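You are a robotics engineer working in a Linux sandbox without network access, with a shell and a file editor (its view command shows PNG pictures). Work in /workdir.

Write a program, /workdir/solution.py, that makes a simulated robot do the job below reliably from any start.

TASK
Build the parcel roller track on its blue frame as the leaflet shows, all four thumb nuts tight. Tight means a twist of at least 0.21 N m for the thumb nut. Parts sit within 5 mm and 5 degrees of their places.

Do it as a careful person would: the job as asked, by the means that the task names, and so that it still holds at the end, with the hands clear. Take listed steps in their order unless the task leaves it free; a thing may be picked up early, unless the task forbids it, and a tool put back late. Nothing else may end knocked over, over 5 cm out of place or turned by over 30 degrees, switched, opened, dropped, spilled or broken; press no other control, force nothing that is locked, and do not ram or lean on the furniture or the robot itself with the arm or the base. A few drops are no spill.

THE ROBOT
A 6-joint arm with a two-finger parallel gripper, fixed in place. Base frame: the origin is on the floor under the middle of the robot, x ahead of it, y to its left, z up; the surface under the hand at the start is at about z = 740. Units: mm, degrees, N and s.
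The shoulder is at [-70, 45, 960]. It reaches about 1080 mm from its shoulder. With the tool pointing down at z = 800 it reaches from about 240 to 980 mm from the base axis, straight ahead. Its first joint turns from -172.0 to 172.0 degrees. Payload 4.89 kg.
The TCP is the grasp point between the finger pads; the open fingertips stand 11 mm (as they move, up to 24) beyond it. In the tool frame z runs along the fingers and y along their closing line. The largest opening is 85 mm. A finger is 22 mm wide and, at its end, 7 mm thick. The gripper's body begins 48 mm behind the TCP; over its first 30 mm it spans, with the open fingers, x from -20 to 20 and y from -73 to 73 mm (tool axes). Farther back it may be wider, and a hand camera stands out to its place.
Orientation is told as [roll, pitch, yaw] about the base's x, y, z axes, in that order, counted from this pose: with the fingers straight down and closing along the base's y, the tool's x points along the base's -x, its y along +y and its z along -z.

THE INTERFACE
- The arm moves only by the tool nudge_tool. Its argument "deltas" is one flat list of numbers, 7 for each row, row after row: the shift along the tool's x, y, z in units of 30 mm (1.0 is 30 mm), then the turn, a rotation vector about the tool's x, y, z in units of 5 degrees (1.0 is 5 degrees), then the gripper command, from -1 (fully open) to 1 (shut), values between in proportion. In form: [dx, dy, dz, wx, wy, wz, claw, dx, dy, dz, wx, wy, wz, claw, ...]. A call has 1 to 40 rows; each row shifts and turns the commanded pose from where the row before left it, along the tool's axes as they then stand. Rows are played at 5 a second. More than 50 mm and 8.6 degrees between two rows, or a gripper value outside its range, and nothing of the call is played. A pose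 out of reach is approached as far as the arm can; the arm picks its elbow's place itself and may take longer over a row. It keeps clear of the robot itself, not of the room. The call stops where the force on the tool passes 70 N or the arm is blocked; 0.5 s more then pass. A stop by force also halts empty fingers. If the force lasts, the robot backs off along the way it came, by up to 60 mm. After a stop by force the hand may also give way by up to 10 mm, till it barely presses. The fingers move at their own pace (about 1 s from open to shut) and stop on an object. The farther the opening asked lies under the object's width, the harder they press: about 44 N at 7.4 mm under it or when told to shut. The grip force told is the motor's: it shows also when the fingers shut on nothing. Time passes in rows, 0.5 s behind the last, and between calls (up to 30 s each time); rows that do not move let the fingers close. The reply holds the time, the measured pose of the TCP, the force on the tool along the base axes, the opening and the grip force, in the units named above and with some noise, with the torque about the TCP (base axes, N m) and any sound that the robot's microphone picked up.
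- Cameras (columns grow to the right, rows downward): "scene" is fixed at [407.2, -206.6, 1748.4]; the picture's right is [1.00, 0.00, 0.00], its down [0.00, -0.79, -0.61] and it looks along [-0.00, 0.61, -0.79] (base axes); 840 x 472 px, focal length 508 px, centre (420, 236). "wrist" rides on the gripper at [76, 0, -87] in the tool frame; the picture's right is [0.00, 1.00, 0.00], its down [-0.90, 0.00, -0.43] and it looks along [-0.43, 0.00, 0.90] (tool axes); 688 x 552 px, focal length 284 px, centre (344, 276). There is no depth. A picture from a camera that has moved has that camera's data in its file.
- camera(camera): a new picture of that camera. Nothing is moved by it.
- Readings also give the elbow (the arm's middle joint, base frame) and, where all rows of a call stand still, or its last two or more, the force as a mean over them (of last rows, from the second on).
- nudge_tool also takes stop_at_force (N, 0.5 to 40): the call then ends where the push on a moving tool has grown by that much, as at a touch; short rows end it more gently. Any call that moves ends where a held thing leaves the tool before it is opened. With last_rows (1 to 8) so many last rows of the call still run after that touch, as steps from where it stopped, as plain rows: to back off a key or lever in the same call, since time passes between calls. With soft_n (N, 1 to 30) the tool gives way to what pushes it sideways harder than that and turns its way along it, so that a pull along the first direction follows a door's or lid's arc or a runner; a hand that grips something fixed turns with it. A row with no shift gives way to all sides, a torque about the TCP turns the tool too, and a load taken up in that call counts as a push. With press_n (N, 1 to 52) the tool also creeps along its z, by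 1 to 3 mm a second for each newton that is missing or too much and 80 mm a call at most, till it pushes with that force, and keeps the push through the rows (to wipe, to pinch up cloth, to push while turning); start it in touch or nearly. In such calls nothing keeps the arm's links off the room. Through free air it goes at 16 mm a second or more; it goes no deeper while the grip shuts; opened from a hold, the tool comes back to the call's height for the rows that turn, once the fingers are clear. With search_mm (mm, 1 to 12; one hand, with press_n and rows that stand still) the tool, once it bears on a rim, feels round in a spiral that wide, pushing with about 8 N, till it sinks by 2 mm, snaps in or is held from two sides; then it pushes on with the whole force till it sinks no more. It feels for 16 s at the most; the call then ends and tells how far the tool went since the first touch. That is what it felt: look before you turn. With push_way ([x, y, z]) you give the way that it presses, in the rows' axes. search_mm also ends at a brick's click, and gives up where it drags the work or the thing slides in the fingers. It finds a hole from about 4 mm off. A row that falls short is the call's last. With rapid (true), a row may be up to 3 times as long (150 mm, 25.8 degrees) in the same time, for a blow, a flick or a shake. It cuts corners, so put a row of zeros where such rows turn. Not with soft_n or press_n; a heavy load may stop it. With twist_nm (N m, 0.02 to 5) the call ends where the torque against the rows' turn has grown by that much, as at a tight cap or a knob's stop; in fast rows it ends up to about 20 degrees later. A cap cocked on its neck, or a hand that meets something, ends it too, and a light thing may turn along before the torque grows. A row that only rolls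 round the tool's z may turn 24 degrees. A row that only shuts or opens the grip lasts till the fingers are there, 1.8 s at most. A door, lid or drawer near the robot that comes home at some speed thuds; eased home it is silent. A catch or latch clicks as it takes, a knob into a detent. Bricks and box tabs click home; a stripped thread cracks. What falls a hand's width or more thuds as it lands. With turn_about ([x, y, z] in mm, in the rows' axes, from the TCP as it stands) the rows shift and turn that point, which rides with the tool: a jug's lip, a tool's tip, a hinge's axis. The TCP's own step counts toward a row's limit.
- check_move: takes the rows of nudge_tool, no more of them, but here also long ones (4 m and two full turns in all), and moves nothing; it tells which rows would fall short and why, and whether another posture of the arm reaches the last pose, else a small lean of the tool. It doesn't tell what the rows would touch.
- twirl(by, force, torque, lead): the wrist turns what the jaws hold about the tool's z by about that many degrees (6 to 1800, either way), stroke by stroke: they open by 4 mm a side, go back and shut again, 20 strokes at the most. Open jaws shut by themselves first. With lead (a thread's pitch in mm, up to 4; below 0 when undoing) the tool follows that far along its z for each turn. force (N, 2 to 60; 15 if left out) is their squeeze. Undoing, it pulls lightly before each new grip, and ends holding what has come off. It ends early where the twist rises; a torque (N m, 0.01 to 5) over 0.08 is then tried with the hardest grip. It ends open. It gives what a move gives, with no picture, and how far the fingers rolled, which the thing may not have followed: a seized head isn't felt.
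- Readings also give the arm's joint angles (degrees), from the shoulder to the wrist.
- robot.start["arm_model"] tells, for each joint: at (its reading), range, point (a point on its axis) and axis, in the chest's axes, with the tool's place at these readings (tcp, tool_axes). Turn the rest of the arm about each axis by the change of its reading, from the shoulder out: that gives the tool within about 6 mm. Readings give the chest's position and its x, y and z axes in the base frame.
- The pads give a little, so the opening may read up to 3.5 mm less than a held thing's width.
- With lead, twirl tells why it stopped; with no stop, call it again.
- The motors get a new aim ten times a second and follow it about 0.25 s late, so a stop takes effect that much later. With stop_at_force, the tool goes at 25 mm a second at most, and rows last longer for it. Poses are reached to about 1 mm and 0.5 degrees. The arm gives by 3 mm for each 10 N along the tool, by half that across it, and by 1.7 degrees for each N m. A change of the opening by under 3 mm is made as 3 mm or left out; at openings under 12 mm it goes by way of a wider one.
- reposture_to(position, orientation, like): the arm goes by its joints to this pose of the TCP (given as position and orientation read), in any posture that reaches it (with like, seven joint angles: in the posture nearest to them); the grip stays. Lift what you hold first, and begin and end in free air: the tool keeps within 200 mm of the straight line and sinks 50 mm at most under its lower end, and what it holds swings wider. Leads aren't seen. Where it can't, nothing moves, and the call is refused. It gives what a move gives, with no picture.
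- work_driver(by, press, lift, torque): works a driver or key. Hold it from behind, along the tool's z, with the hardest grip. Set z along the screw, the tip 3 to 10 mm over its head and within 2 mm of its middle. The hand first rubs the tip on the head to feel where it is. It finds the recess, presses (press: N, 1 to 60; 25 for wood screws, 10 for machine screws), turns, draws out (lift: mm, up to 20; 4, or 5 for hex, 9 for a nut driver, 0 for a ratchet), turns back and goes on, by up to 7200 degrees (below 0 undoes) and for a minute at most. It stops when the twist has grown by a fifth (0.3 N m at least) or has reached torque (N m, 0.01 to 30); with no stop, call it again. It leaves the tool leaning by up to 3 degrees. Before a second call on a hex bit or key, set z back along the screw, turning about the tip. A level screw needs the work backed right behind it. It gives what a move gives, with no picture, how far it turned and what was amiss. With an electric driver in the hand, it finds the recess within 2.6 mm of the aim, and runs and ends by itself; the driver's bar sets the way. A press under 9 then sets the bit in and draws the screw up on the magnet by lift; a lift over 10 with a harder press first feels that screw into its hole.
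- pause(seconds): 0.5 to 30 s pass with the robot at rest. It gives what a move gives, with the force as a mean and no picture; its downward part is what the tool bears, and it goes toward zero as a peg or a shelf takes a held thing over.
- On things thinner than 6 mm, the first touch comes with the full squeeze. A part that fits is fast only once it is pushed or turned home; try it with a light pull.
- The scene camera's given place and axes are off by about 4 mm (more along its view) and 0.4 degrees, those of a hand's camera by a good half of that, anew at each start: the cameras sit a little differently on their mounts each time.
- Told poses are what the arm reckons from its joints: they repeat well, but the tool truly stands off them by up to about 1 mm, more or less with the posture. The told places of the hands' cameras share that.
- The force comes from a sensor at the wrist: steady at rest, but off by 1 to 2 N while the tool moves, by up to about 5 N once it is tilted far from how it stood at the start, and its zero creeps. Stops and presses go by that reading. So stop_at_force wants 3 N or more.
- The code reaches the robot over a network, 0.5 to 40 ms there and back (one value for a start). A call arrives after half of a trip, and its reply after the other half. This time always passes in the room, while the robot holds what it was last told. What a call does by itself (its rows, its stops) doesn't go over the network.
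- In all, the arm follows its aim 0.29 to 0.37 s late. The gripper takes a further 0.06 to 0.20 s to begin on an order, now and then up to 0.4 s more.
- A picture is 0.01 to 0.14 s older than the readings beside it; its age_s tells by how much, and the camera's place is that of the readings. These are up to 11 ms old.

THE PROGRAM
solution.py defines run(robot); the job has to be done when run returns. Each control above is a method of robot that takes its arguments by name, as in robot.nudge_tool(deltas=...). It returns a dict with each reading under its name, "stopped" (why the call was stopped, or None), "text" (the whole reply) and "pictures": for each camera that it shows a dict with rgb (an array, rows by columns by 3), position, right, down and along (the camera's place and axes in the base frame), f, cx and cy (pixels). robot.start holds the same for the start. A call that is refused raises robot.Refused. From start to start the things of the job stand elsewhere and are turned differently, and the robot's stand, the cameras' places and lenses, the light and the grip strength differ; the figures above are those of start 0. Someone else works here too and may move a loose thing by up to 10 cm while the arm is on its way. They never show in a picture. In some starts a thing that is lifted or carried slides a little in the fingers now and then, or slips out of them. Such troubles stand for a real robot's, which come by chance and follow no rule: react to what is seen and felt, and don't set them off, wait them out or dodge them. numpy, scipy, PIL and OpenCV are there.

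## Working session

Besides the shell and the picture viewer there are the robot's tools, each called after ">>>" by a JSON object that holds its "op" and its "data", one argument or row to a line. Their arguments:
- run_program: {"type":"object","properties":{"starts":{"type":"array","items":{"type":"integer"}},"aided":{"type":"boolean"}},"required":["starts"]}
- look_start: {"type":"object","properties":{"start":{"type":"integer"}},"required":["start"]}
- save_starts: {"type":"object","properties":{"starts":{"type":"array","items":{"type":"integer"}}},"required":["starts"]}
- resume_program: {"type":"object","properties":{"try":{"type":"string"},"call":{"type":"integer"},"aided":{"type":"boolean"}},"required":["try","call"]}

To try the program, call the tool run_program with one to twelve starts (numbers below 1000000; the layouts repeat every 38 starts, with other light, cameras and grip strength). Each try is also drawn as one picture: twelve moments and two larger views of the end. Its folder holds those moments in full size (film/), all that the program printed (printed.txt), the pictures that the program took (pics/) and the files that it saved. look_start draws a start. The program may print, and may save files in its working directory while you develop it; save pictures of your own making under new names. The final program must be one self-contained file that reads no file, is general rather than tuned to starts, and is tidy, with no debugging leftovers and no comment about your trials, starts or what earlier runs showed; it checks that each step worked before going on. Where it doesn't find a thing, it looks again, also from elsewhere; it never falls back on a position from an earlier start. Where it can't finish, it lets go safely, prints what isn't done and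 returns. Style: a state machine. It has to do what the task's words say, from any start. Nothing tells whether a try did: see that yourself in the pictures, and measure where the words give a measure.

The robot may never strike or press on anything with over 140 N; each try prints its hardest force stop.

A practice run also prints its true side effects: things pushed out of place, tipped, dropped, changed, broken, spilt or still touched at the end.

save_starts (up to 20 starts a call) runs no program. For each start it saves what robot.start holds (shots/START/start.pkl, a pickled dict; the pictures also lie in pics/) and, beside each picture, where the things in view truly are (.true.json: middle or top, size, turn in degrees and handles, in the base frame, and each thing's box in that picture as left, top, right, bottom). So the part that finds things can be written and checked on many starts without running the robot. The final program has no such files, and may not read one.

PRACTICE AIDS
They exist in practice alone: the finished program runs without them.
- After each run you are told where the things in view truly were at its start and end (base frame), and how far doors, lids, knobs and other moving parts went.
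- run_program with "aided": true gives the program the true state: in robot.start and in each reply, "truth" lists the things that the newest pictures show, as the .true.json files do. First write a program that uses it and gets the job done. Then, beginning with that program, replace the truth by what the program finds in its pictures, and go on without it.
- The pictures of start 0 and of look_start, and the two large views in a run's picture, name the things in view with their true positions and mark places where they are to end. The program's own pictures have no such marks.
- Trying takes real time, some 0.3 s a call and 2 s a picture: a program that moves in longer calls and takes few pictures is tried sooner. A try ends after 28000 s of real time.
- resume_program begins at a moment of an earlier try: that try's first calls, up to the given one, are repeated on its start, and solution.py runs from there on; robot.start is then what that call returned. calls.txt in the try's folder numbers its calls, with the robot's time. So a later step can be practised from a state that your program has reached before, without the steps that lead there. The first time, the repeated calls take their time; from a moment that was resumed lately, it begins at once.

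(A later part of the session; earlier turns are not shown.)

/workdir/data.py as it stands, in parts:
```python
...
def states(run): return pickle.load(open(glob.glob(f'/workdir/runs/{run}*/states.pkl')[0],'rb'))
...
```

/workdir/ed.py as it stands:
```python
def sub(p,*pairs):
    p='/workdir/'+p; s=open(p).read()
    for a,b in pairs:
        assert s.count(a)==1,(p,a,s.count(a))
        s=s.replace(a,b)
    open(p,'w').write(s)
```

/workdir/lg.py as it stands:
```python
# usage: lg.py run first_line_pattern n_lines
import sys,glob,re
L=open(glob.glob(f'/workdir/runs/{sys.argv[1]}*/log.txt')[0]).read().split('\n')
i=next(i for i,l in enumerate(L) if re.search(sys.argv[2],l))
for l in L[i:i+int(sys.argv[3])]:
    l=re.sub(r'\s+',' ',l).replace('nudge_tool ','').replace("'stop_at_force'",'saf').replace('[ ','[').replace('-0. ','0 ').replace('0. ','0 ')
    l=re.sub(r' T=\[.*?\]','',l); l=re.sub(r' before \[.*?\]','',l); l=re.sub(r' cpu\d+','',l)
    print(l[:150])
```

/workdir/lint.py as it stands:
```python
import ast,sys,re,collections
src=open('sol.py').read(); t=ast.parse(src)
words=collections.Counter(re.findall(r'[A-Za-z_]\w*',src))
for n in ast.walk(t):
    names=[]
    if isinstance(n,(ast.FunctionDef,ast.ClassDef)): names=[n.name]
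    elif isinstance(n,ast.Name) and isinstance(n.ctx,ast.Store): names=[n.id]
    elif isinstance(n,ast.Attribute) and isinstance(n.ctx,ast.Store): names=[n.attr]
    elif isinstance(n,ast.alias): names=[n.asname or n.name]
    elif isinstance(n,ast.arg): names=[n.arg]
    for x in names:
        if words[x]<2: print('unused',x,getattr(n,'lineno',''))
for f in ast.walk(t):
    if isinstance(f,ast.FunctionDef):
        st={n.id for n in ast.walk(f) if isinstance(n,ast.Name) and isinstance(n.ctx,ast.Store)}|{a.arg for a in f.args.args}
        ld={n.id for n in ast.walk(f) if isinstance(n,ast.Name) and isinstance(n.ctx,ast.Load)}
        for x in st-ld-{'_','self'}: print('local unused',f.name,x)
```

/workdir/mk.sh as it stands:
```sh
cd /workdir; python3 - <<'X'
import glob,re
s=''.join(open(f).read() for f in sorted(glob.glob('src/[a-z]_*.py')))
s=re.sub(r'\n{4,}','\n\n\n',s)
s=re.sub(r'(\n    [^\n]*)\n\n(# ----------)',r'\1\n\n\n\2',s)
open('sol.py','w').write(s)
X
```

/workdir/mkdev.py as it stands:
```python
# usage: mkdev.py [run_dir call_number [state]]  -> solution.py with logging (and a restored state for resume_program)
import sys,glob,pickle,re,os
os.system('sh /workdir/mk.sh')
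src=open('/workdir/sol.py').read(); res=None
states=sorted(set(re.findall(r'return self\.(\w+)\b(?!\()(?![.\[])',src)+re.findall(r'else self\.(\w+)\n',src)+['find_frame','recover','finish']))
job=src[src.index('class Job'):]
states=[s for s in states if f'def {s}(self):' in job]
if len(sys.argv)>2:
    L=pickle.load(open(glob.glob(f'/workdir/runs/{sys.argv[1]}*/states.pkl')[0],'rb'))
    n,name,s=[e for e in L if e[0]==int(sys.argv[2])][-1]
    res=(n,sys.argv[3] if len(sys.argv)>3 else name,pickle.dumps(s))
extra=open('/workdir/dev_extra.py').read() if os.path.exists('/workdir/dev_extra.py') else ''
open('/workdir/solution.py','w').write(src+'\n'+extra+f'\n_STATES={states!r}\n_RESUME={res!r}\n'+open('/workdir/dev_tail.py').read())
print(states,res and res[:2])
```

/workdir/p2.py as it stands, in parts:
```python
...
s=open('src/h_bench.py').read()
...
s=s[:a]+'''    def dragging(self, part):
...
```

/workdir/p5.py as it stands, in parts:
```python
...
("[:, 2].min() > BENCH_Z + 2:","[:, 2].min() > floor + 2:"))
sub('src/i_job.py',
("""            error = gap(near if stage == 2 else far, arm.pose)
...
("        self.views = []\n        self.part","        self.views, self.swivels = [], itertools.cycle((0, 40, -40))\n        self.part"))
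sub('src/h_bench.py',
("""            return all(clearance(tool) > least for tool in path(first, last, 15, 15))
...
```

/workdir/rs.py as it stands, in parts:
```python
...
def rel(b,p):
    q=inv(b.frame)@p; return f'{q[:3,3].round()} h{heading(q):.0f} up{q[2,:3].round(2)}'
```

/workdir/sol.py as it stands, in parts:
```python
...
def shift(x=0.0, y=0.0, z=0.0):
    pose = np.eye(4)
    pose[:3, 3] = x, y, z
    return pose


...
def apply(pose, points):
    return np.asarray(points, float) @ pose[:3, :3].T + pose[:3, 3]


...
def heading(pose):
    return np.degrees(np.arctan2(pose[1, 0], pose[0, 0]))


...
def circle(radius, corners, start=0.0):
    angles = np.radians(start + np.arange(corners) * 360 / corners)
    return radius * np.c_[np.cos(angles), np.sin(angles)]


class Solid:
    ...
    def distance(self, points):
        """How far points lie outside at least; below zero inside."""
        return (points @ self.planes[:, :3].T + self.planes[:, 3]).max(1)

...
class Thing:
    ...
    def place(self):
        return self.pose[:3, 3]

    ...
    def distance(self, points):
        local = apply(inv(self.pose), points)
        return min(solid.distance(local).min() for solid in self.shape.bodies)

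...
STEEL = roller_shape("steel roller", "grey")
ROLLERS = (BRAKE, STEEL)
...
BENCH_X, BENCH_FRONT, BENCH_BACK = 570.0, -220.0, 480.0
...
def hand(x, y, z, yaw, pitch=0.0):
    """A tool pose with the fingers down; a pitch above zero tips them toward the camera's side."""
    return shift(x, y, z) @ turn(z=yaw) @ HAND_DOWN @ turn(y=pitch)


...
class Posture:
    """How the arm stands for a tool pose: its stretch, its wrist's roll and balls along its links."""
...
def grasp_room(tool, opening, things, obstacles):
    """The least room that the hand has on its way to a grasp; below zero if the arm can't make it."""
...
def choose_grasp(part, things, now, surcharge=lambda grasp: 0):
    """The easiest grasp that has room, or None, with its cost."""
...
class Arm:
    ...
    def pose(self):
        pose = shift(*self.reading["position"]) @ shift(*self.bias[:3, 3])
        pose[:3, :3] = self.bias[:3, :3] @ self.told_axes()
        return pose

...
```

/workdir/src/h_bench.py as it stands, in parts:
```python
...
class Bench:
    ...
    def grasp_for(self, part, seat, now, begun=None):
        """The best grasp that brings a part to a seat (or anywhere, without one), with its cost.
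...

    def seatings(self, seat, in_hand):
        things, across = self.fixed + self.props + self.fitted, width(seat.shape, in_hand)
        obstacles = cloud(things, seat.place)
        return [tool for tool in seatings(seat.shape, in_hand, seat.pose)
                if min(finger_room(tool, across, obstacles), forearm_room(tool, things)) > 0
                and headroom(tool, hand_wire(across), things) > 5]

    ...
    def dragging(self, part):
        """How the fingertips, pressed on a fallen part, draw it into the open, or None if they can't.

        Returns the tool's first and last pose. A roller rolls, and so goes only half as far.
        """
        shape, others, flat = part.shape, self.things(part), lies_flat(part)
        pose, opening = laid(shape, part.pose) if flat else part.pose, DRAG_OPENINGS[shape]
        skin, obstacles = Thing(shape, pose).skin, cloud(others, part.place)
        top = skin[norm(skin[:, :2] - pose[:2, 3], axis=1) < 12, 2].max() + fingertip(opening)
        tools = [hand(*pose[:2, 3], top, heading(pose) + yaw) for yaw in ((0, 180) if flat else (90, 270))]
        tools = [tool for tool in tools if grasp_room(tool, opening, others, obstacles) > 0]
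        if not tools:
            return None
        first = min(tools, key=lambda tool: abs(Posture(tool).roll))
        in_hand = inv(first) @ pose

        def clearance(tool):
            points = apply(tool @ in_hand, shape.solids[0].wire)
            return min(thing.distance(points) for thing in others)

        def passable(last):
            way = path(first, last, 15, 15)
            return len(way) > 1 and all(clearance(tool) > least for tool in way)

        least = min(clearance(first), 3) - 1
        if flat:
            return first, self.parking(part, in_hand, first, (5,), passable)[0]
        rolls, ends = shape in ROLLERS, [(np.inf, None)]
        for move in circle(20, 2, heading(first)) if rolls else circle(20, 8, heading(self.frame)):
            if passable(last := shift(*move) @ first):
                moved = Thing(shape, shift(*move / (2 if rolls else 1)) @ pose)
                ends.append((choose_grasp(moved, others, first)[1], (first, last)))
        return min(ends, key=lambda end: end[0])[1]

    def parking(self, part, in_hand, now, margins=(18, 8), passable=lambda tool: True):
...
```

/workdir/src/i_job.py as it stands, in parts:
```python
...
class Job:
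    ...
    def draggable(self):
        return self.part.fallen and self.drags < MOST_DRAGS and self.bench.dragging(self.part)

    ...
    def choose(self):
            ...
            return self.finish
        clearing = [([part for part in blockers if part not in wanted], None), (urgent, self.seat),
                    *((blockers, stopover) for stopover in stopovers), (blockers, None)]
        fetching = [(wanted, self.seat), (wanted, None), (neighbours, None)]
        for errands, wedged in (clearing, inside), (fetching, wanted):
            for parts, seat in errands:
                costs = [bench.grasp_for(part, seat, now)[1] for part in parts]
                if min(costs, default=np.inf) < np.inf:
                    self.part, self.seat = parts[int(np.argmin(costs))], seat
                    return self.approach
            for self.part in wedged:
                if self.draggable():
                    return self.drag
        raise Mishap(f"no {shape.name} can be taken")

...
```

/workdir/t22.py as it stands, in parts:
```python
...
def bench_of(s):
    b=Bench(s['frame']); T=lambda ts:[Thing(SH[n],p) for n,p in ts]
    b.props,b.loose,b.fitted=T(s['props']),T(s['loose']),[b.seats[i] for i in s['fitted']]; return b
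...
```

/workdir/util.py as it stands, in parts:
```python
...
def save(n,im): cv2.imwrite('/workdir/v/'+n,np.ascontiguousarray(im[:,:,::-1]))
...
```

```bash
cd /workdir; for s in 290 293; do echo == $s; grep -v "^      #" runs/060_start$s/log.txt | cut -c1-150 | tail -32; done; cat rs.py
```

```text
== 290
      follow steel roller True [ 0.1   0.15 -0.01  0.    0.    0.07] agree 0.96/154
      follow steel roller True [-0.08  0.07  0.03 -0.    0.   -0.01] agree 0.96/154
[579s #271 pic102 cpu229] take steel roller [-297.   68.   19.]
      feel touch=False left=-0.3 before [ 0.04 -0.32 -0.15 -0.04 -0.21  0.1 ] after [-0.09  0.29  0.33 -0.05 -0.27  0.13]
[585s #275 pic102 cpu229] lift steel roller [-297.   68.   19.]
      feel touch=False left=-0.3 before [-0.17  0.23  0.17 -0.04 -0.21  0.1 ] after [ 0.01  0.44  0.27 -0.04 -0.21  0.1 ]
      pic103 in hand True [ 0.04 -0.2   0.    0.   -0.16 -0.24] agree 0.99/91 w=27.6 F=[0.2, 0.4, -2.5]
[589s #278 pic103 cpu229] carry steel roller [-296.   68.   54.]
[594s #279 pic103 cpu229] set_in steel roller [-296.   68.   54.]
      pic104 in hand True [ 0.02 -0.02 -0.03  0.   -0.09 -0.  ] agree 0.89/91 w=27.6 F=[0.1, 0.4, -2.0]
      pic105 in hand True [-0.03  0.03  0.04 -0.    0.02 -0.03] agree 0.84/91 w=27.6 F=[0.1, 0.4, -1.3]
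      feel touch=True left=1.8 before [ 0.42 -0.03  0.24 -0.21 -0.32  0.08] after [-0.43  0.11 -1.76 -0.21 -0.32  0.08]
[600s #285 pic105 cpu229] check steel roller [47. -0. 57.]
      in_seat steel roller [ 0.33 -0.27  0.18 -0.   -0.   -0.03] agree 0.78 0.80/154
[602s #287 pic106 cpu229] choose steel roller [47. -0. 57.]
choose: no steel roller can be taken
[602s #287 pic106 cpu267] recover steel roller [-202.  -31.   14.]
[602s #287 pic106 cpu267] survey steel roller [-202.  -31.   14.]
[664s #309 pic117 cpu268] choose steel roller [-202.  -31.   14.]
choose: no steel roller can be taken
[664s #309 pic117 cpu310] recover steel roller [-202.  -31.   14.]
[664s #309 pic117 cpu310] survey steel roller [-202.  -31.   14.]
[726s #331 pic128 cpu311] choose steel roller [-201.  -31.   14.]
choose: no steel roller can be taken
[726s #331 pic128 cpu352] recover steel roller [-201.  -31.   14.]
[726s #331 pic128 cpu352] survey steel roller [-201.  -31.   14.]
[789s #353 pic139 cpu353] choose steel roller [-202.  -31.   14.]
choose: no steel roller can be taken
[789s #353 pic139 cpu394] recover steel roller [-202.  -31.   14.]
[789s #353 pic139 cpu394] finish steel roller [-202.  -31.   14.]
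Not fitted: steel roller, guide bar, guide bar, thumb nut, thumb nut, thumb nut, thumb nut, end stop
END sim 822s real 1337s cpu 394 calls 355 pics 140
== 293
      fallen steel roller [-204.  -60.   14.] -90 up [0. 0. 1.] agree 0.92
[331s #188 pic71 cpu101] choose steel roller [-326. -129.   58.]
[331s #188 pic71 cpu118] approach steel roller [-204.  -60.   14.]
      follow steel roller True [ 0.28 -0.17  0.    0.    0.   -0.35] agree 0.97/141
      follow steel roller True [-0.27 -0.13  0.01 -0.    0.    0.04] agree 0.96/137
[374s #192 pic73 cpu139] take steel roller [-205.  -60.   14.]
      feel touch=False left=-0.3 before [-0.38  0.1   0.21  0.19  0.12  0.01] after [-0.31  0.09  0.4   0.34  0.15  0.02]
[386s #196 pic73 cpu139] lift steel roller [-205.  -60.   14.]
lift: the arm stopped on its way: stopped in row 4: the held thing left the tool; the commanded pose is now the measured one
[387s #197 pic73 cpu139] recover steel roller [-205.  -60.   14.]
[390s #199 pic73 cpu139] survey steel roller [-205.  -60.   14.]
[421s #221 pic84 cpu141] choose steel roller [-205.  -60.   14.]
[421s #221 pic84 cpu155] approach steel roller [-205.  -60.   14.]
      follow steel roller True [-0.06 -0.11  0.21 -0.   -0.08 -0.1 ] agree 0.96/142
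      follow steel roller True [-0.29  0.26  0.48 -0.    0.37  0.07] agree 0.91/137
[457s #225 pic86 cpu176] take steel roller [-205.  -60.   15.]
      feel touch=False left=-0.0 before [-0.85 -0.34  0.09  0.19 -0.03  0.07] after [-0.14 -0.28 -0.08  0.24 -0.03  0.08]
[470s #229 pic86 cpu176] lift steel roller [-205.  -60.   15.]
lift: the arm stopped on its way: stopped in row 4: the held thing left the tool; the commanded pose is now the measured one
[471s #230 pic86 cpu176] recover steel roller [-205.  -60.   15.]
[474s #232 pic86 cpu176] survey steel roller [-205.  -60.   15.]
[505s #254 pic97 cpu178] choose steel roller [-207.  -59.   16.]
[505s #254 pic97 cpu194] approach steel roller [-207.  -59.   16.]
      follow steel roller True [-0.87  0.54 -0.58  0.    0.22  0.07] agree 0.91/140
      follow steel roller True [ 0.12  0.06 -0.17  0.   -0.04  0.01] agree 0.88/136
[545s #258 pic99 cpu218] take steel roller [-208.  -59.   15.]
      feel touch=False left=0.0 before [ 0.15 -0.2  -0.21  0.08  0.15  0.04] after [ 0.16 -0.83 -0.53  0.1   0.18  0.04]
take: the fingers closed to 0 mm on the steel roller
[559s #262 pic99 cpu218] recover steel roller [-208.  -59.   15.]
[559s #262 pic99 cpu218] finish steel roller [-208.  -59.   15.]
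Not fitted: steel roller, steel roller, steel roller, steel roller, steel roller, guide bar, guide bar, thumb nut, thumb nut, thumb nut, thumb nut, en
END sim 565s real 956s cpu 218 calls 266 pics 100
# replay helpers: the views of the k-th survey of a run
from t22 import *
import time
def survey_views(run,k):
    L=open(glob.glob(f'/workdir/runs/{run}*/log.txt')[0]).read().split('\n'); S=states(run)
    heads=[l for l in L if l.startswith('[')]; pic=lambda l:int(re.search(r'pic(\d+)',l).group(1))
    idx=[i for i,e in enumerate(S) if e[1]=='survey'][k]
    a,b=pic(heads[idx]),pic(heads[idx+1])
    VV=[runpic(run,p,85) for p in range(a+1,b+1)]
    return bench_of(S[idx][2]),bench_of(S[idx+1][2]),[v for v,_ in VV],[r for _,r in VV]
def rel(b,p):
    q=inv(b.frame)@p; return f'{q[:3,3].round()} h{heading(q):.0f} up{q[2,:3].round(2)}'
```

```bash
cd /workdir; python3 - <<'E'
from PIL import Image
import glob
ims=[]
for r,n in (('060_start290',(129,130,131,132)),('060_start293',(98,99))):
    fs=sorted(glob.glob(f'runs/{r}/pics/*wrist.png'))
    print(len(fs))
    for k in n: ims.append(Image.open(fs[min(k-1,len(fs)-1)]).convert('RGB').resize((516,414)))
W=Image.new('RGB',(516*3,414*2))
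for i,im in enumerate(ims): W.paste(im,(516*(i%3),414*(i//3)))
W.save('v/b.png')
E
grep -n "CRADLE\b" src/b_models.py; grep -n -A16 "^FRAME = " src/b_models.py; grep -n -B1 -A14 "^CRADLE = " src/b_models.py; grep -n -A12 "def roller\|def finger_solids\|def fingertip" src/*.py; grep -n -A8 "def circle" src/*.py; cat t67.py
```

```text
140
100
109:CRADLE = Shape("cradle", "brown", [box((-162, 162), (-98, 98), (0, 6)),
96:FRAME = frame_shape()
97-BOLTS = bolts_shape()
98-BRAKE = roller_shape("brake roller", "orange")
99-STEEL = roller_shape("steel roller", "grey")
100-ROLLERS = (BRAKE, STEEL)
101-BAR = Shape("guide bar", "yellow", [box((-160, 160), (-10, 10), (-10, 10))],
102-            bores=[(-STUD_X, 4.8, 10), (STUD_X, 4.8, 10)])
103-NUT = Shape("thumb nut", "red", [prism(circle(14.6, 8, 22.5), 2, -4.5, 9), prism(circle(9.5, 16), 2, -9, -4)],
104-            bores=[(0, 4.25, 9)])
105-STOP = stop_shape()
106-PARTS = {BRAKE: 2, STEEL: 5, BAR: 2, NUT: 4, STOP: 1}
107-STOP_STAND = Shape("slotted block", "brown",
108-                   [box((-60, 60), (-30, 30), (0, 8)), box((-60, 60), (-11, 11), (0, 30))])
109-CRADLE = Shape("cradle", "brown", [box((-162, 162), (-98, 98), (0, 6)),
110-                                   box((-162, 162), (78, 98), (0, 28)),
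111-                                   box((-162, 162), (-98, -78), (0, 28))])
112-LEAFLET = Shape("leaflet", "lit", [prism([(0, 2), (132, 265), (135, 263), (3, 0)], 0, -210, 210)],
108-                   [box((-60, 60), (-30, 30), (0, 8)), box((-60, 60), (-11, 11), (0, 30))])
109:CRADLE = Shape("cradle", "brown", [box((-162, 162), (-98, 98), (0, 6)),
110-                                   box((-162, 162), (78, 98), (0, 28)),
111-                                   box((-162, 162), (-98, -78), (0, 28))])
112-LEAFLET = Shape("leaflet", "lit", [prism([(0, 2), (132, 265), (135, 263), (3, 0)], 0, -210, 210)],
113-                [prism([(0, 0), (134, 265), (193, 0)], 0, -210, 210)])
114-
115-BENCH_X, BENCH_FRONT, BENCH_BACK = 570.0, -220.0, 480.0
116-WALLS = Shape("walls", "grey", [box((-BENCH_X - 300, -BENCH_X), (-900, 900), (-100, 1000)),
117-                                box((-900, 900), (BENCH_BACK, BENCH_BACK + 300), (-100, 1000))])
118-
119-# The leaflet's steps: each part with its seat on the frame.
120-SEATS = [
121-    *[(BRAKE, shift(SLOT_X[slot], 0, AXLE_Z) @ turn(z=90)) for slot in BRAKE_SLOTS],
122-    *[(STEEL, shift(x, 0, AXLE_Z) @ turn(z=90)) for slot, x in enumerate(SLOT_X) if slot not in BRAKE_SLOTS],
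123-    *[(BAR, shift(0, y, RAIL_TOP + 10)) for y in (RAIL_Y, -RAIL_Y)],
src/b_models.py:85:def roller_shape(name, colour):
src/b_models.py-86-    return Shape(name, colour, [prism(circle(14, 32), 0, -TUBE_END, TUBE_END)],
src/b_models.py-87-                 [prism(circle(13.5, 16), 0, -CAP_END, CAP_END), prism(circle(4, 8), 0, -95, 95)])
src/b_models.py-88-
src/b_models.py-89-
src/b_models.py-90-def stop_shape():
src/b_models.py-91-    top = [corner + (38 * np.sign(corner[0]), 30.5) for corner in circle(12.1, 20, 9)[:10]]
src/b_models.py-92-    foot = [(-50, -37), (-45, -42.5), (45, -42.5), (50, -37)]
src/b_models.py-93-    return Shape("end stop", "green", [prism(top + foot, 1, -4, 4)])
src/b_models.py-94-
src/b_models.py-95-
src/b_models.py-96-FRAME = frame_shape()
src/b_models.py-97-BOLTS = bolts_shape()
--
src/b_models.py:136:def fingertip(opening):
src/b_models.py-137-    """How far the fingertips, which swing on links, stand beyond the TCP."""
src/b_models.py-138-    return np.sqrt(57.5 ** 2 - (opening / 2 - 5.7) ** 2) - 33.0
src/b_models.py-139-
src/b_models.py-140-
src/b_models.py-141-@lru_cache(maxsize=None)
src/b_models.py:142:def finger_solids(opening):
src/b_models.py-143-    """Both fingers with their links in the tool's axes."""
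src/b_models.py-144-    a, tip = opening / 2, fingertip(opening)
src/b_models.py-145-    pieces = [(11, [(a, tip), (a + 7.5, tip), (a, tip - 38), (a + 7.5, tip - 38)]),
src/b_models.py-146-              (8, [(a + 7, tip - 7), (a + 12, tip - 22), (a + 13, tip - 38), (a + 7, tip - 38)]),
src/b_models.py-147-              (14, [(a + 1, tip - 38), (a + 14, tip - 38), (a + 14, tip - 52), (a + 1, tip - 52)]),
src/b_models.py-148-              (20, [(a + 1, tip - 48), (a + 14, tip - 48), (21, -78), (6, -78)]),
src/b_models.py-149-              (14, [(a + 12, tip - 44), (a + 32, tip - 44), (73, -66), (73, -78), (45, -78)])]
src/b_models.py-150-    return [prism([(side * y, z) for y, z in section], 0, -half, half)
src/b_models.py-151-            for half, section in pieces for side in (-1, 1)]
src/b_models.py-152-
src/b_models.py-153-
src/b_models.py-154-PALM = [box((-20, 20), (-40, 40), (-80, -48)), prism(circle(46, 12), 2, -200, -62),
--
src/e_search.py:17:def roller_template(colour):
src/e_search.py-18-    def template(mean):
src/e_search.py-19-        caps = np.min([mean("black", 15, 21, x) - 0.5 * mean("black", 15, 69, x) for x in (-73, 73)], axis=0)
src/e_search.py-20-        tube = np.min([mean(colour, 39, 15, x) - 2 * mean("black", 39, 9, x) for x in (-39, 0, 39)], axis=0)
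src/e_search.py-21-        if colour == "grey":
src/e_search.py-22-            shading = [mean("lit", 39, 9, x) - mean("lit", 39, 33, x) for x in (-39, 0, 39)]
src/e_search.py-23-            tube = tube * ramp(np.min(shading, axis=0), -0.02, 0.15)
src/e_search.py-24-        return np.sqrt(np.maximum(caps, 0)) * tube
src/e_search.py-25-    return template
src/e_search.py-26-
src/e_search.py-27-
src/e_search.py-28-def bar_template(mean):
src/e_search.py-29-    body = np.min([mean("yellow", 78, 15, x) for x in (-120, -40, 40, 120)], axis=0)
src/a_geometry.py:62:def circle(radius, corners, start=0.0):
src/a_geometry.py-63-    angles = np.radians(start + np.arange(corners) * 360 / corners)
src/a_geometry.py-64-    return radius * np.c_[np.cos(angles), np.sin(angles)]
src/a_geometry.py-65-
src/a_geometry.py-66-
src/a_geometry.py-67-class Solid:
src/a_geometry.py-68-    """A convex body, given by its corners."""
src/a_geometry.py-69-
src/a_geometry.py-70-    def __init__(self, corners):
from rs import *
for run in '060_start284','060_start286':
    S=states(run); n,name,s=[e for e in S if e[1]=='choose'][-1]; b=bench_of(s)
    p=[p for p in b.loose if p.shape is NUT][0]; p.fallen=True; t=time.time()
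    print((inv(b.frame)@p.pose)[:3].round(2))
    g,c=b.grasp_for(p,None,s['arm']['aim']); print(run,c,time.time()-t)
    if g: 
        T=inv(b.frame)@g.on(p); print(T[:3].round(2),g.opening,g.width,'tip',apply(T,(0,0,fingertip(g.width))).round(1),inv(g.tool)[:3].round(2), setting_down(NUT,inv(g.tool))[2])
```

View /workdir/v/b.png

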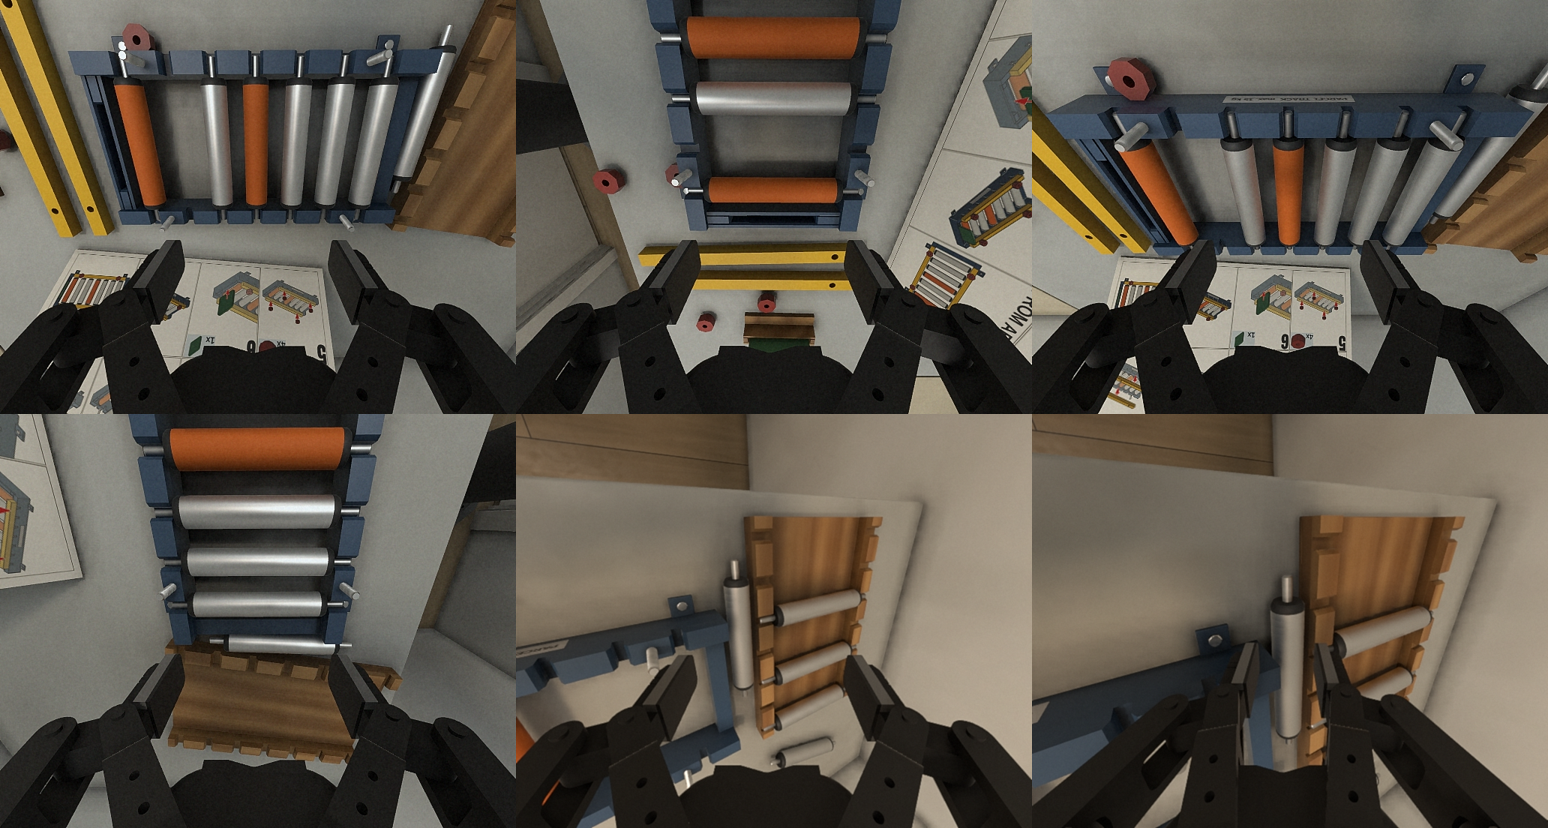

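```bash
cd /workdir; cp -r src keep/src_061; python3 - <<'E'
from ed import sub
sub('src/h_bench.py',
('''        Returns the tool's first and last pose. A roller rolls, and so goes only half as far.
''','''        Returns the tool's first and last pose. Drawn sideways, a roller rolls and goes only half as far.
'''),
('''        tools = [hand(*pose[:2, 3], top, heading(pose) + yaw) for yaw in ((0, 180) if flat else (90, 270))]
        tools = [tool for tool in tools if grasp_room(tool, opening, others, obstacles) > 0]
        if not tools:
            return None
        first = min(tools, key=lambda tool: abs(Posture(tool).roll))
''','''        tools = [hand(*pose[:2, 3], top, heading(pose) + yaw) for yaw in ((0, 180) if flat else (90, 270))]
        tools.sort(key=lambda tool: abs(Posture(tool).roll))
        if shape in ROLLERS:
            tools += [tool @ shift(y=along) for along in (-35, 35) for tool in tools]
        first = next((tool for tool in tools if grasp_room(tool, opening, others, obstacles) > 0), None)
        if first is None:
            return None
'''),
('''        rolls, ends = shape in ROLLERS, [(np.inf, None)]
        for move in circle(20, 2, heading(first)) if rolls else circle(20, 8, heading(self.frame)):
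            if passable(last := shift(*move) @ first):
                moved = Thing(shape, shift(*move / (2 if rolls else 1)) @ pose)
                ends.append((choose_grasp(moved, others, first)[1], (first, last)))
        return min(ends, key=lambda end: end[0])[1]
''','''        moves, ends = [(move, 1) for move in circle(20, 8, heading(self.frame))], [(np.inf, None)]
        if shape in ROLLERS:
            moves = [*((move, 0.5) for move in circle(20, 2, heading(first))),
                     *((move, 1) for far in (30, 60) for move in circle(far, 2, heading(pose)))]
        for move, share in moves:
            last, moved = shift(*move) @ first, Thing(shape, shift(*move * share) @ pose)
            on_top = apply(inv(self.frame), moved.skin)[:, 1].min() > BENCH_FRONT
            if on_top and passable(last) and grasp_room(last, opening, others, obstacles) > 0:
                ends.append((choose_grasp(moved, others, first)[1] + norm(move) / 30, (first, last)))
        return min(ends, key=lambda end: end[0])[1]
'''))
E
sh mk.sh; python3 lint.py
cat > t69.py <<'E'
from rs import *
for run,call in ('060_start290',353),('060_start293',188):
    S=states(run); n,name,s=[e for e in S if e[1]=='choose' and e[0]==call][-1]; b=bench_of(s)
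    p=min([p for p in b.loose if p.shape is STEEL],key=lambda p:p.place[2]); p.fallen=True; t=time.time()
    print(rel(b,p.pose))
    d=b.dragging(p); print(run,time.time()-t)
    if d:
        print(rel(b,d[0]),rel(b,d[1]))
        p.pose=d[1]@inv(d[0])@p.pose
        g,c=b.grasp_for(p,None,s['arm']['aim']); print(c,g and g.fit_for_seat)
E
python3 t69.py; grep -l "\] drag " runs/*/log.txt | xargs grep -h -H "\] drag " | cut -c1-120
```

```text
[-202.  -31.   14.] h87 up[ 0. -0.  1.]
060_start290 6.003307580947876
[-202.  -31.   50.] h-3 up[ 0. -0. -1.] [-204.  -91.   50.] h-3 up[ 0. -0. -1.]
6.318934663467436 True
[-336.  259.   14.] h159 up[0. 0. 1.]
060_start293 0.004860877990722656
runs/037_start19/log.txt:[752s #470 pic11 cpu2] drag end stop [ 317. -117.    4.]
runs/037_start19/log.txt:[785s #492 pic22 cpu2] drag end stop [ 317. -118.    4.]
runs/037_start19/log.txt:[818s #514 pic33 cpu3] drag end stop [ 317. -117.    4.]
runs/037_start19/log.txt:[850s #536 pic44 cpu4] drag end stop [ 317. -118.    4.]
runs/037_start19/log.txt:[883s #558 pic55 cpu5] drag end stop [ 317. -118.    4.]
runs/037_start19/log.txt:[916s #580 pic66 cpu6] drag end stop [ 317. -118.    4.]
runs/037_start19/log.txt:[948s #602 pic77 cpu6] drag end stop [ 317. -117.    4.]
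runs/038_start19/log.txt:[695s #438 pic11 cpu2] drag end stop [ 274. -110.    8.]
runs/038_start19/log.txt:[735s #460 pic22 cpu9] drag end stop [ 274. -111.    8.]
runs/038_start19/log.txt:[773s #482 pic33 cpu16] drag end stop [ 274. -110.    8.]
runs/038_start19/log.txt:[811s #504 pic44 cpu22] drag end stop [ 274. -110.    8.]
runs/038_start19/log.txt:[851s #526 pic55 cpu30] drag end stop [ 274. -111.    8.]
runs/038_start19/log.txt:[891s #548 pic66 cpu38] drag end stop [ 274. -111.    8.]
runs/038_start19/log.txt:[932s #570 pic77 cpu47] drag end stop [ 274. -110.    8.]
runs/039_start19/log.txt:[696s #438 pic11 cpu2] drag end stop [ 274. -111.    8.]
runs/042_start209/log.txt:[0s #63 pic0 cpu16] drag brake roller [-22.  62.  14.]
runs/043_start209/log.txt:[0s #63 pic0 cpu16] drag brake roller [-22.  62.  14.]
runs/043_start209/log.txt:[221s #96 pic13 cpu42] drag brake roller [-23.  53.  14.]
runs/044_start207/log.txt:[733s #459 pic148 cpu95] drag end stop [492. -79.   5.]
runs/044_start207/log.txt:[842s #520 pic172 cpu110] drag end stop [232.  -4.  23.]
runs/044_start209/log.txt:[1469s #796 pic278 cpu296] drag end stop [234. -12.  24.]
runs/044_start212/log.txt:[1244s #702 pic243 cpu207] drag end stop [245.  87.   3.]
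runs/044_start212/log.txt:[1308s #733 pic256 cpu223] drag end stop [256.  82.   4.]
runs/044_start212/log.txt:[1350s #759 pic267 cpu224] drag end stop [258.  81.   4.]
runs/044_start212/log.txt:[1393s #785 pic278 cpu226] drag end stop [259.  81.   4.]
runs/044_start212/log.txt:[1436s #811 pic289 cpu228] drag end stop [260.  80.   4.]
runs/044_start212/log.txt:[1478s #837 pic300 cpu229] drag end stop [260.  80.   4.]
runs/050_start222/log.txt:[770s #486 pic161 cpu106] drag end stop [450. 174.   9.]
runs/058_start227/log.txt:[733s #454 pic148 cpu122] drag end stop [294.  81.   8.]
runs/058_start280/log.txt:[815s #490 pic162 cpu129] drag end stop [248.  10.   3.]
runs/058_start280/log.txt:[896s #521 pic175 cpu142] drag end stop [280.  21.   3.]
runs/058_start280/log.txt:[958s #552 pic188 cpu157] drag end stop [279.  39.   3.]
runs/058_start280/log.txt:[1019s #583 pic201 cpu170] drag end stop [280.  21.   3.]
runs/058_start280/log.txt:[1084s #614 pic214 cpu187] drag end stop [280.  39.   3.]
runs/058_start280/log.txt:[1150s #645 pic227 cpu206] drag end stop [280.  21.   3.]
runs/058_start283/log.txt:[944s #529 pic182 cpu171] drag thumb nut [200. -38.  14.]
runs/059_start280/log.txt:[0s #553 pic0 cpu1] drag end stop [279.  39.   3.]
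```

```bash
cd /workdir; python3 - <<'E'
from ed import sub
sub('src/i_job.py',
('''                    self.part, self.seat = parts[int(np.argmin(costs))], seat
                    return self.approach
''','''                    self.part, self.seat = parts[int(np.argmin(costs))], seat
                    return self.drag if bench.slippery(self.part, now) and self.draggable() else self.approach
'''))
sub('src/h_bench.py',
('''    def seatings(self, seat, in_hand):
''','''    def slippery(self, part, now):
        """Whether a roller can only be pinched above its middle, and a hold on it has failed before."""
        failed = any(part.distance(hold[None, :3, 3]) < 20 for hold in self.failed_holds)
        return part.shape in ROLLERS and failed and not self.grasp_for(part, None, now)[0].fit_for_seat

    def seatings(self, seat, in_hand):
'''))
E
sh mk.sh; python3 lint.py; grep -n -A22 "^class Thing" src/*.py
cat > t69.py <<'E'
from rs import *
for run,call in ('060_start290',353),('060_start293',188),('060_start293',221),('060_start293',254),('043_start209',63),('058_start283',529):
    S=states(run); n,name,s=[e for e in S if e[0]==call][-1]; b=bench_of(s)
    at={'060':(-203,-45,14),'043':(-22,62,14),'058':(200,-38,14)}[run[:3]]
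    p=min(b.loose,key=lambda p:norm(apply(inv(b.frame),p.place)-at)); p.fallen=True; t=time.time()
    print(run,call,rel(b,p.pose),len(b.failed_holds), b.grasp_for(p,None,s['arm']['aim'])[0] and b.slippery(p,s['arm']['aim']))
    d=b.dragging(p); print('   ',time.time()-t)
    if d:
        print('   ',rel(b,d[0]),rel(b,d[1]))
        p.pose=d[1]@inv(d[0])@p.pose
        g,c=b.grasp_for(p,None,s['arm']['aim']); print('   ',c,g and g.fit_for_seat)
E
python3 t69.py
```

```text
src/b_models.py:43:class Thing:
src/b_models.py-44-    shape: Shape
src/b_models.py-45-    pose: np.ndarray
src/b_models.py-46-    fallen: bool = False
src/b_models.py-47-
src/b_models.py-48-    @property
src/b_models.py-49-    def place(self):
src/b_models.py-50-        return self.pose[:3, 3]
src/b_models.py-51-
src/b_models.py-52-    @property
src/b_models.py-53-    def skin(self):
src/b_models.py-54-        return apply(self.pose, self.shape.skin)
src/b_models.py-55-
src/b_models.py-56-    def distance(self, points):
src/b_models.py-57-        local = apply(inv(self.pose), points)
src/b_models.py-58-        return min(solid.distance(local).min() for solid in self.shape.bodies)
src/b_models.py-59-
src/b_models.py-60-    def hides(self, eye, points):
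src/b_models.py-61-        eye, points = apply(inv(self.pose), eye), apply(inv(self.pose), points)
src/b_models.py-62-        hidden = self.shape.hull.hides(eye, points)
src/b_models.py-63-        if hidden.any():
src/b_models.py-64-            hidden = np.any([solid.hides(eye, points) for solid in self.shape.bodies], axis=0)
src/b_models.py-65-        return hidden
060_start290 353 [-202.  -31.   14.] h87 up[ 0. -0.  1.] 0 None
    13.342952966690063
    [-202.  -31.   50.] h-3 up[ 0. -0. -1.] [-204.  -91.   50.] h-3 up[ 0. -0. -1.]
    6.318934663467436 True
060_start293 188 [-204.  -60.   14.] h-90 up[ 0. -0.  1.] 0 False
    28.835634231567383
    [-204.  -60.   50.] h-0 up[-0.  0. -1.] [-205. -120.   50.] h-0 up[-0.  0. -1.]
    17.00497013826133 False
060_start293 221 [-205.  -60.   14.] h90 up[0.   0.38 0.93] 0 False
    32.62416625022888
    [-205.  -60.   50.] h-0 up[-0.  0. -1.] [-205. -120.   50.] h-0 up[-0.  0. -1.]
    19.557099585330043 False
060_start293 254 [-207.  -59.   16.] h90 up[-0.    0.38  0.93] 0 False
    40.400304555892944
    [-207.  -59.   52.] h-0 up[-0.  0. -1.] [-207. -119.   52.] h-0 up[-0.  0. -1.]
    19.258352376703677 False
043_start209 63 [-22.  62.  14.] h179 up[-0.  0.  1.] 0 None
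    26.21018409729004
    [-22.  63.  50.] h-91 up[ 0. -0. -1.] [-23.  43.  50.] h-91 up[ 0. -0. -1.]
    0.7731207713634478 True
058_start283 529 [200. -38.  14.] h-77 up[ 1. -0.  0.] 0 False
    0.7146632671356201
    [200. -39.  51.] h-164 up[-0.  0. -1.] [214. -24.  51.] h-164 up[-0.  0. -1.]
    11.737353325062706 False
```

```bash
cd /workdir; grep -n "failed_holds\|def bench_of" dev_tail.py t22.py util.py lg.py 2>/dev/null; sed -n 1,60p dev_tail.py | cut -c1-220; python3 mkdev.py 060_start290 353 choose; cat stop8.py; echo "_UPTO=7" >> solution.py; cat stop8.py >> solution.py
```

```text
t22.py:5:def bench_of(s):


# ---- development logging
import pickle, time, traceback
np.set_printoptions(suppress=True, precision=2, linewidth=200)
_LOG = []
class _Robot:
    def __init__(s, r): s.r = r; s.start = r.start; s.Refused = r.Refused; s.n = 0; s.t = 0; s.truth = None; s.pics = 0
    def __getattr__(s, name):
        def call(**k):
            if s.t > globals().get('_SIM_LIMIT', 3000): raise TimeoutError('sim time')
            rep = getattr(s.r, name)(**k); s.n += 1
            s.t = rep.get('time_s', s.t)
            if rep.get('truth'): s.truth = rep['truth']
            opts = {a: b for a, b in k.items() if a != 'deltas'}
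            if name == 'camera': s.pics += 1
            elif opts or rep.get('stopped') or name != 'nudge_tool':
                extra = [l for l in rep['text'].split('\n') if l.split(':')[0] not in ('time_s', 'position', 'orientation', 'ft_force', 'wrist_torque', 'grip_width', 'gripper_force', 'joint angles', 'elbow', 'chest posit
                print(f'      #{s.n} {name} {opts} rows={len(k.get("deltas", ())) // 7} z={rep["position"][2]} F={rep["ft_force"]} T={rep["wrist_torque"]} w={rep["grip_width"]}', ' | '.join(extra).replace('the force on t
            return rep
        return call
def _wrap(name):
    f = getattr(Job, name)
    def g(self):
        r = self.robot
        print(f'[{r.t:.0f}s #{r.n} pic{r.pics} cpu{time.process_time():.0f}] {name}', self.part.shape.name if self.part else '', apply(inv(self.bench.frame), self.part.place).round() if self.part and self.bench else '')
        _LOG.append((r.n, name, _snapshot(self)))
        return f(self)
    g.__name__ = name; setattr(Job, name, g)
_SH = {s.name: s for s in (FRAME, BOLTS, WALLS, BRAKE, STEEL, BAR, NUT, STOP, STOP_STAND, CRADLE, LEAFLET)}
def _snapshot(j):
    b, a = j.bench, j.arm
    if not b: return None
    T = lambda ts: [(t.shape.name, t.pose.copy()) for t in ts]
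    return dict(frame=b.frame, props=T(b.props), loose=T(b.loose), fitted=[b.seats.index(s) for s in b.fitted], fallen=[s.name for s in b.fallen], flags=[t.fallen for t in b.loose], doubt=j.in_doubt,
                part=b.loose.index(j.part) if j.part in b.loose else None, seat=(b.seats + b.stopovers).index(j.seat) if j.seat else None, in_hand=None if j.in_hand is None else j.in_hand.copy(),
                grasp=None if j.grasp is None else dict(vars(j.grasp)), hold=j.hold, arm=dict(bias=a.bias.copy(), white=a.white, mount=a.mount, claw=a.claw, aim=a.aim.copy()))
def _restore(j, s):
    b = j.bench = Bench(s['frame']); T = lambda ts: [Thing(_SH[n], p) for n, p in ts]
    b.props, b.loose, b.fitted = T(s['props']), T(s['loose']), [b.seats[i] for i in s['fitted']]
    b.fallen = {_SH[n] for n in s.get('fallen', ())}; j.in_doubt = s.get('doubt', False)
    for t, f in zip(b.loose, s.get('flags', ())): t.fallen = f
    j.part = None if s['part'] is None else b.loose[s['part']]; j.seat = None if s['seat'] is None else (b.seats + b.stopovers)[s['seat']]
    j.in_hand = s['in_hand']; j.hold = s.get('hold'); j.grasp = s['grasp'] and Grasp(**{'spin': np.eye(4), 'width': 0, **s['grasp']}); vars(j.arm).update(s['arm'])
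for _n in _STATES: _wrap(_n)
_mih = Job.measure_in_hand
def _m(self):
    before = self.in_hand.copy(); v = _mih(self)
    if v is None:
        print(f'      pic{self.robot.pics} in hand NOT SEEN'); return v
    f = fit(self.part.shape, self.part.pose, [v], (1e-3,) * 6, (2,))
    print(f'      pic{self.robot.pics} in hand', v is not None, gap(before, self.in_hand), f'agree {f.agreement:.2f}/{f.marks} w={self.arm.opening} F={self.arm.reading["ft_force"]}')
    return v
Job.measure_in_hand = _m
_fol = Bench.follow
def _f(self, part, view):
    before = part.pose.copy(); ok = _fol(self, part, view)
    f = fit(part.shape, part.pose, [view], (1e-3,) * 6, (2,), self.things(part))
    print('      follow', part.shape.name, ok, gap(before, part.pose), f'agree {f.agreement:.2f}/{f.marks}')
    return ok
['approach', 'calibrate', 'carry', 'check', 'choose', 'drag', 'find_frame', 'finish', 'lift', 'park', 'recover', 'set_in', 'start_thread', 'survey', 'take', 'tighten'] (353, 'choose')
_ch = Job.choose
def choose(self):
    return self.finish if len(self.bench.fitted) >= globals().get('_UPTO', 8) else _ch(self)
Job.choose = choose
```

>>> {"op": "resume_program", "data": {
  "try": "060_start290",
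  "call": 353,
  "aided": true
}}

```text
start 290: the program ran to its end; ended at 923 s after 49 calls; force stops 0; side effects: none; picture: runs/062_start290/film.png
truly, at the start (base frame, mm): steel roller middle [401.0, 916.0, 754.0], turned -85.0 degrees; steel roller middle [77.0, 660.0, 763.0], turned 35.0 degrees; steel roller middle [155.0, 715.0, 763.0], turned 35.0 degrees; brake roller middle [234.0, 770.0, 763.0], turned 35.0 degrees; steel roller middle [283.0, 400.0, 754.0], turned -136.0 degrees; steel roller middle [194.0, 742.0, 763.0], turned 35.0 degrees; brake roller middle [38.0, 632.0, 763.0], turned 35.0 degrees; guide bar middle [553.0, 312.0, 750.0], turned 47.0 degrees; guide bar middle [589.0, 279.0, 750.0], turned 45.0 degrees; end stop middle [696.0, 224.0, 790.0], turned -46.0 degrees; thumb nut middle [634.0, 256.0, 749.0], turned -141.0 degrees; thumb nut middle [354.0, 268.0, 749.0], turned 154.0 degrees; thumb nut middle [594.0, 147.0, 749.0], turned 40.0 degrees; thumb nut middle [410.0, 336.0, 749.0], turned -114.0 degrees; roller cradle middle [155.0, 715.0, 754.0], turned 35.0 degrees
truly, at the end (base frame, mm): steel roller middle [432.0, 473.0, 775.0], turned 135.0 degrees; steel roller middle [302.0, 604.0, 775.0], turned -45.0 degrees; steel roller middle [465.0, 441.0, 775.0], turned 135.0 degrees; brake roller middle [497.0, 408.0, 775.0], turned -45.0 degrees; steel roller middle [367.0, 539.0, 775.0], turned -45.0 degrees; steel roller middle [334.0, 571.0, 775.0], turned -45.0 degrees; brake roller middle [400.0, 505.0, 775.0], turned -45.0 degrees; guide bar middle [553.0, 312.0, 750.0], turned 47.0 degrees; guide bar middle [589.0, 279.0, 750.0], turned 45.0 degrees; end stop middle [696.0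, 224.0, 790.0], turned -46.0 degrees; thumb nut middle [634.0, 256.0, 749.0], turned -141.0 degrees; thumb nut middle [354.0, 268.0, 749.0], turned 154.0 degrees; thumb nut middle [594.0, 147.0, 749.0], turned 40.0 degrees; thumb nut middle [410.0, 336.0, 749.0], turned -114.0 degrees; leaflet middle [675.0, 632.0, 873.0], turned -51.0 degrees; roller cradle middle [154.0, 717.0, 754.0], turned 36.0 degrees
Not fitted: guide bar, guide bar, thumb nut, thumb nut, thumb nut, thumb nut, end stop
END sim 923s real 161s cpu 77 calls 402 pics 18
```

```bash
cd /workdir; cut -c1-190 runs/062_start290/log.txt | head -40; cp sol.py keep/sol_062.py; cp -r src keep/src_062
```

```text
[0s #354 pic0 cpu1] choose steel roller [-202.  -31.   14.]
[0s #354 pic0 cpu44] drag steel roller [-202.  -31.   14.]
      #356 nudge_tool {'stop_at_force': 5} rows=10 z=789.1 F=[0.1, 0.0, 0.6] T=[-0.01, 0.04, 0.0] w=44.8 stopped in row 10: touch
      feel touch=True left=3.5 before [-0.06 -0.63 -0.35 -0.1  -0.12  0.09] after [-0.29 -0.99 -3.53 -0.02 -0.15  0.11]
      #357 nudge_tool {'press_n': 6} rows=30 z=788.8 F=[2.6, 1.9, 6.1] T=[0.02, 0.04, 0.01] w=45.6 
[834s #358 pic0 cpu50] survey steel roller [-202.  -31.   14.]
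      review steel roller [-0.1   0.27 -0.02 -0.   -0.   -0.42] agree 0.23 0.46/337
      fallen steel roller [-205.  -88.   14.] 88 up [0. 0. 1.] agree 0.86
[867s #380 pic11 cpu71] choose steel roller [-202.  -31.   14.]
[867s #380 pic11 cpu73] approach steel roller [-205.  -88.   14.]
      follow steel roller True [-0.68 -0.39 -0.02  0.    0.   -0.11] agree 0.94/150
      follow steel roller True [ 0.49 -0.23 -0.04 -0.    0.01  0.09] agree 0.85/154
[899s #384 pic13 cpu76] take steel roller [-204.  -88.   14.]
      #386 nudge_tool {'stop_at_force': 8} rows=10 z=769.5 F=[0.6, 0.3, 0.8] T=[-0.05, 0.07, 0.02] w=34.8 
      feel touch=False left=-0.3 before [ 0.02 -0.07  0.34 -0.01  0.1   0.15] after [-0.77 -0.13  0.29 -0.02  0.12  0.18]
[906s #388 pic13 cpu76] lift steel roller [-204.  -88.   14.]
      #389 nudge_tool {'stop_at_force': 20} rows=8 z=803.9 F=[0.5, -0.1, -1.9] T=[-0.03, 0.1, 0.0] w=27.6 
      feel touch=False left=-0.9 before [-0.67 -0.02  0.06 -0.01  0.1   0.15] after [-0.31 -0.07  0.86 -0.01  0.19  0.16]
      pic14 in hand True [ 0.24 -0.12 -0.09  0.   -0.06 -0.02] agree 1.00/68 w=27.6 F=[0.3, 0.1, -2.1]
[909s #391 pic14 cpu77] carry steel roller [-204.  -88.   48.]
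[913s #392 pic14 cpu77] set_in steel roller [-204.  -88.   48.]
      pic15 in hand True [ 0.1  -0.06 -0.09  0.   -0.06 -0.07] agree 0.97/68 w=27.6 F=[-0.1, 0.2, -1.9]
      pic16 in hand True [ 0.06  0.05 -0.08  0.   -0.04  0.05] agree 0.95/68 w=27.6 F=[0.6, 0.3, -0.8]
      #397 nudge_tool {'stop_at_force': 6} rows=7 z=791.0 F=[0.4, 0.1, 2.3] T=[-0.2, 0.25, -0.06] w=27.6 stopped in row 7: touch
      feel touch=True left=2.0 before [-0.48  0.42 -0.45 -0.01 -0.34 -0.27] after [-0.54  0.2  -2.05 -0.01 -0.34 -0.17]
[919s #398 pic16 cpu77] check steel roller [92.  1. 57.]
      in_seat steel roller [ 0.66  0.14  0.13 -0.    0.04  0.11] agree 0.91 0.95/148
[921s #400 pic17 cpu77] finish steel roller [92.  1. 57.]
Not fitted: guide bar, guide bar, thumb nut, thumb nut, thumb nut, thumb nut, end stop
END sim 923s real 161s cpu 77 calls 402 pics 18
```

```bash
cd /workdir; rm -f dev_extra.py; sh mk.sh; python3 lint.py; cp sol.py solution.py; python3 -c "import solution; print(solution.run)"; wc -l solution.py; python3 t11.py | diff - t11_post.txt
```

```text
<function run at 0x7f7183f79e40>
1861 solution.py
```

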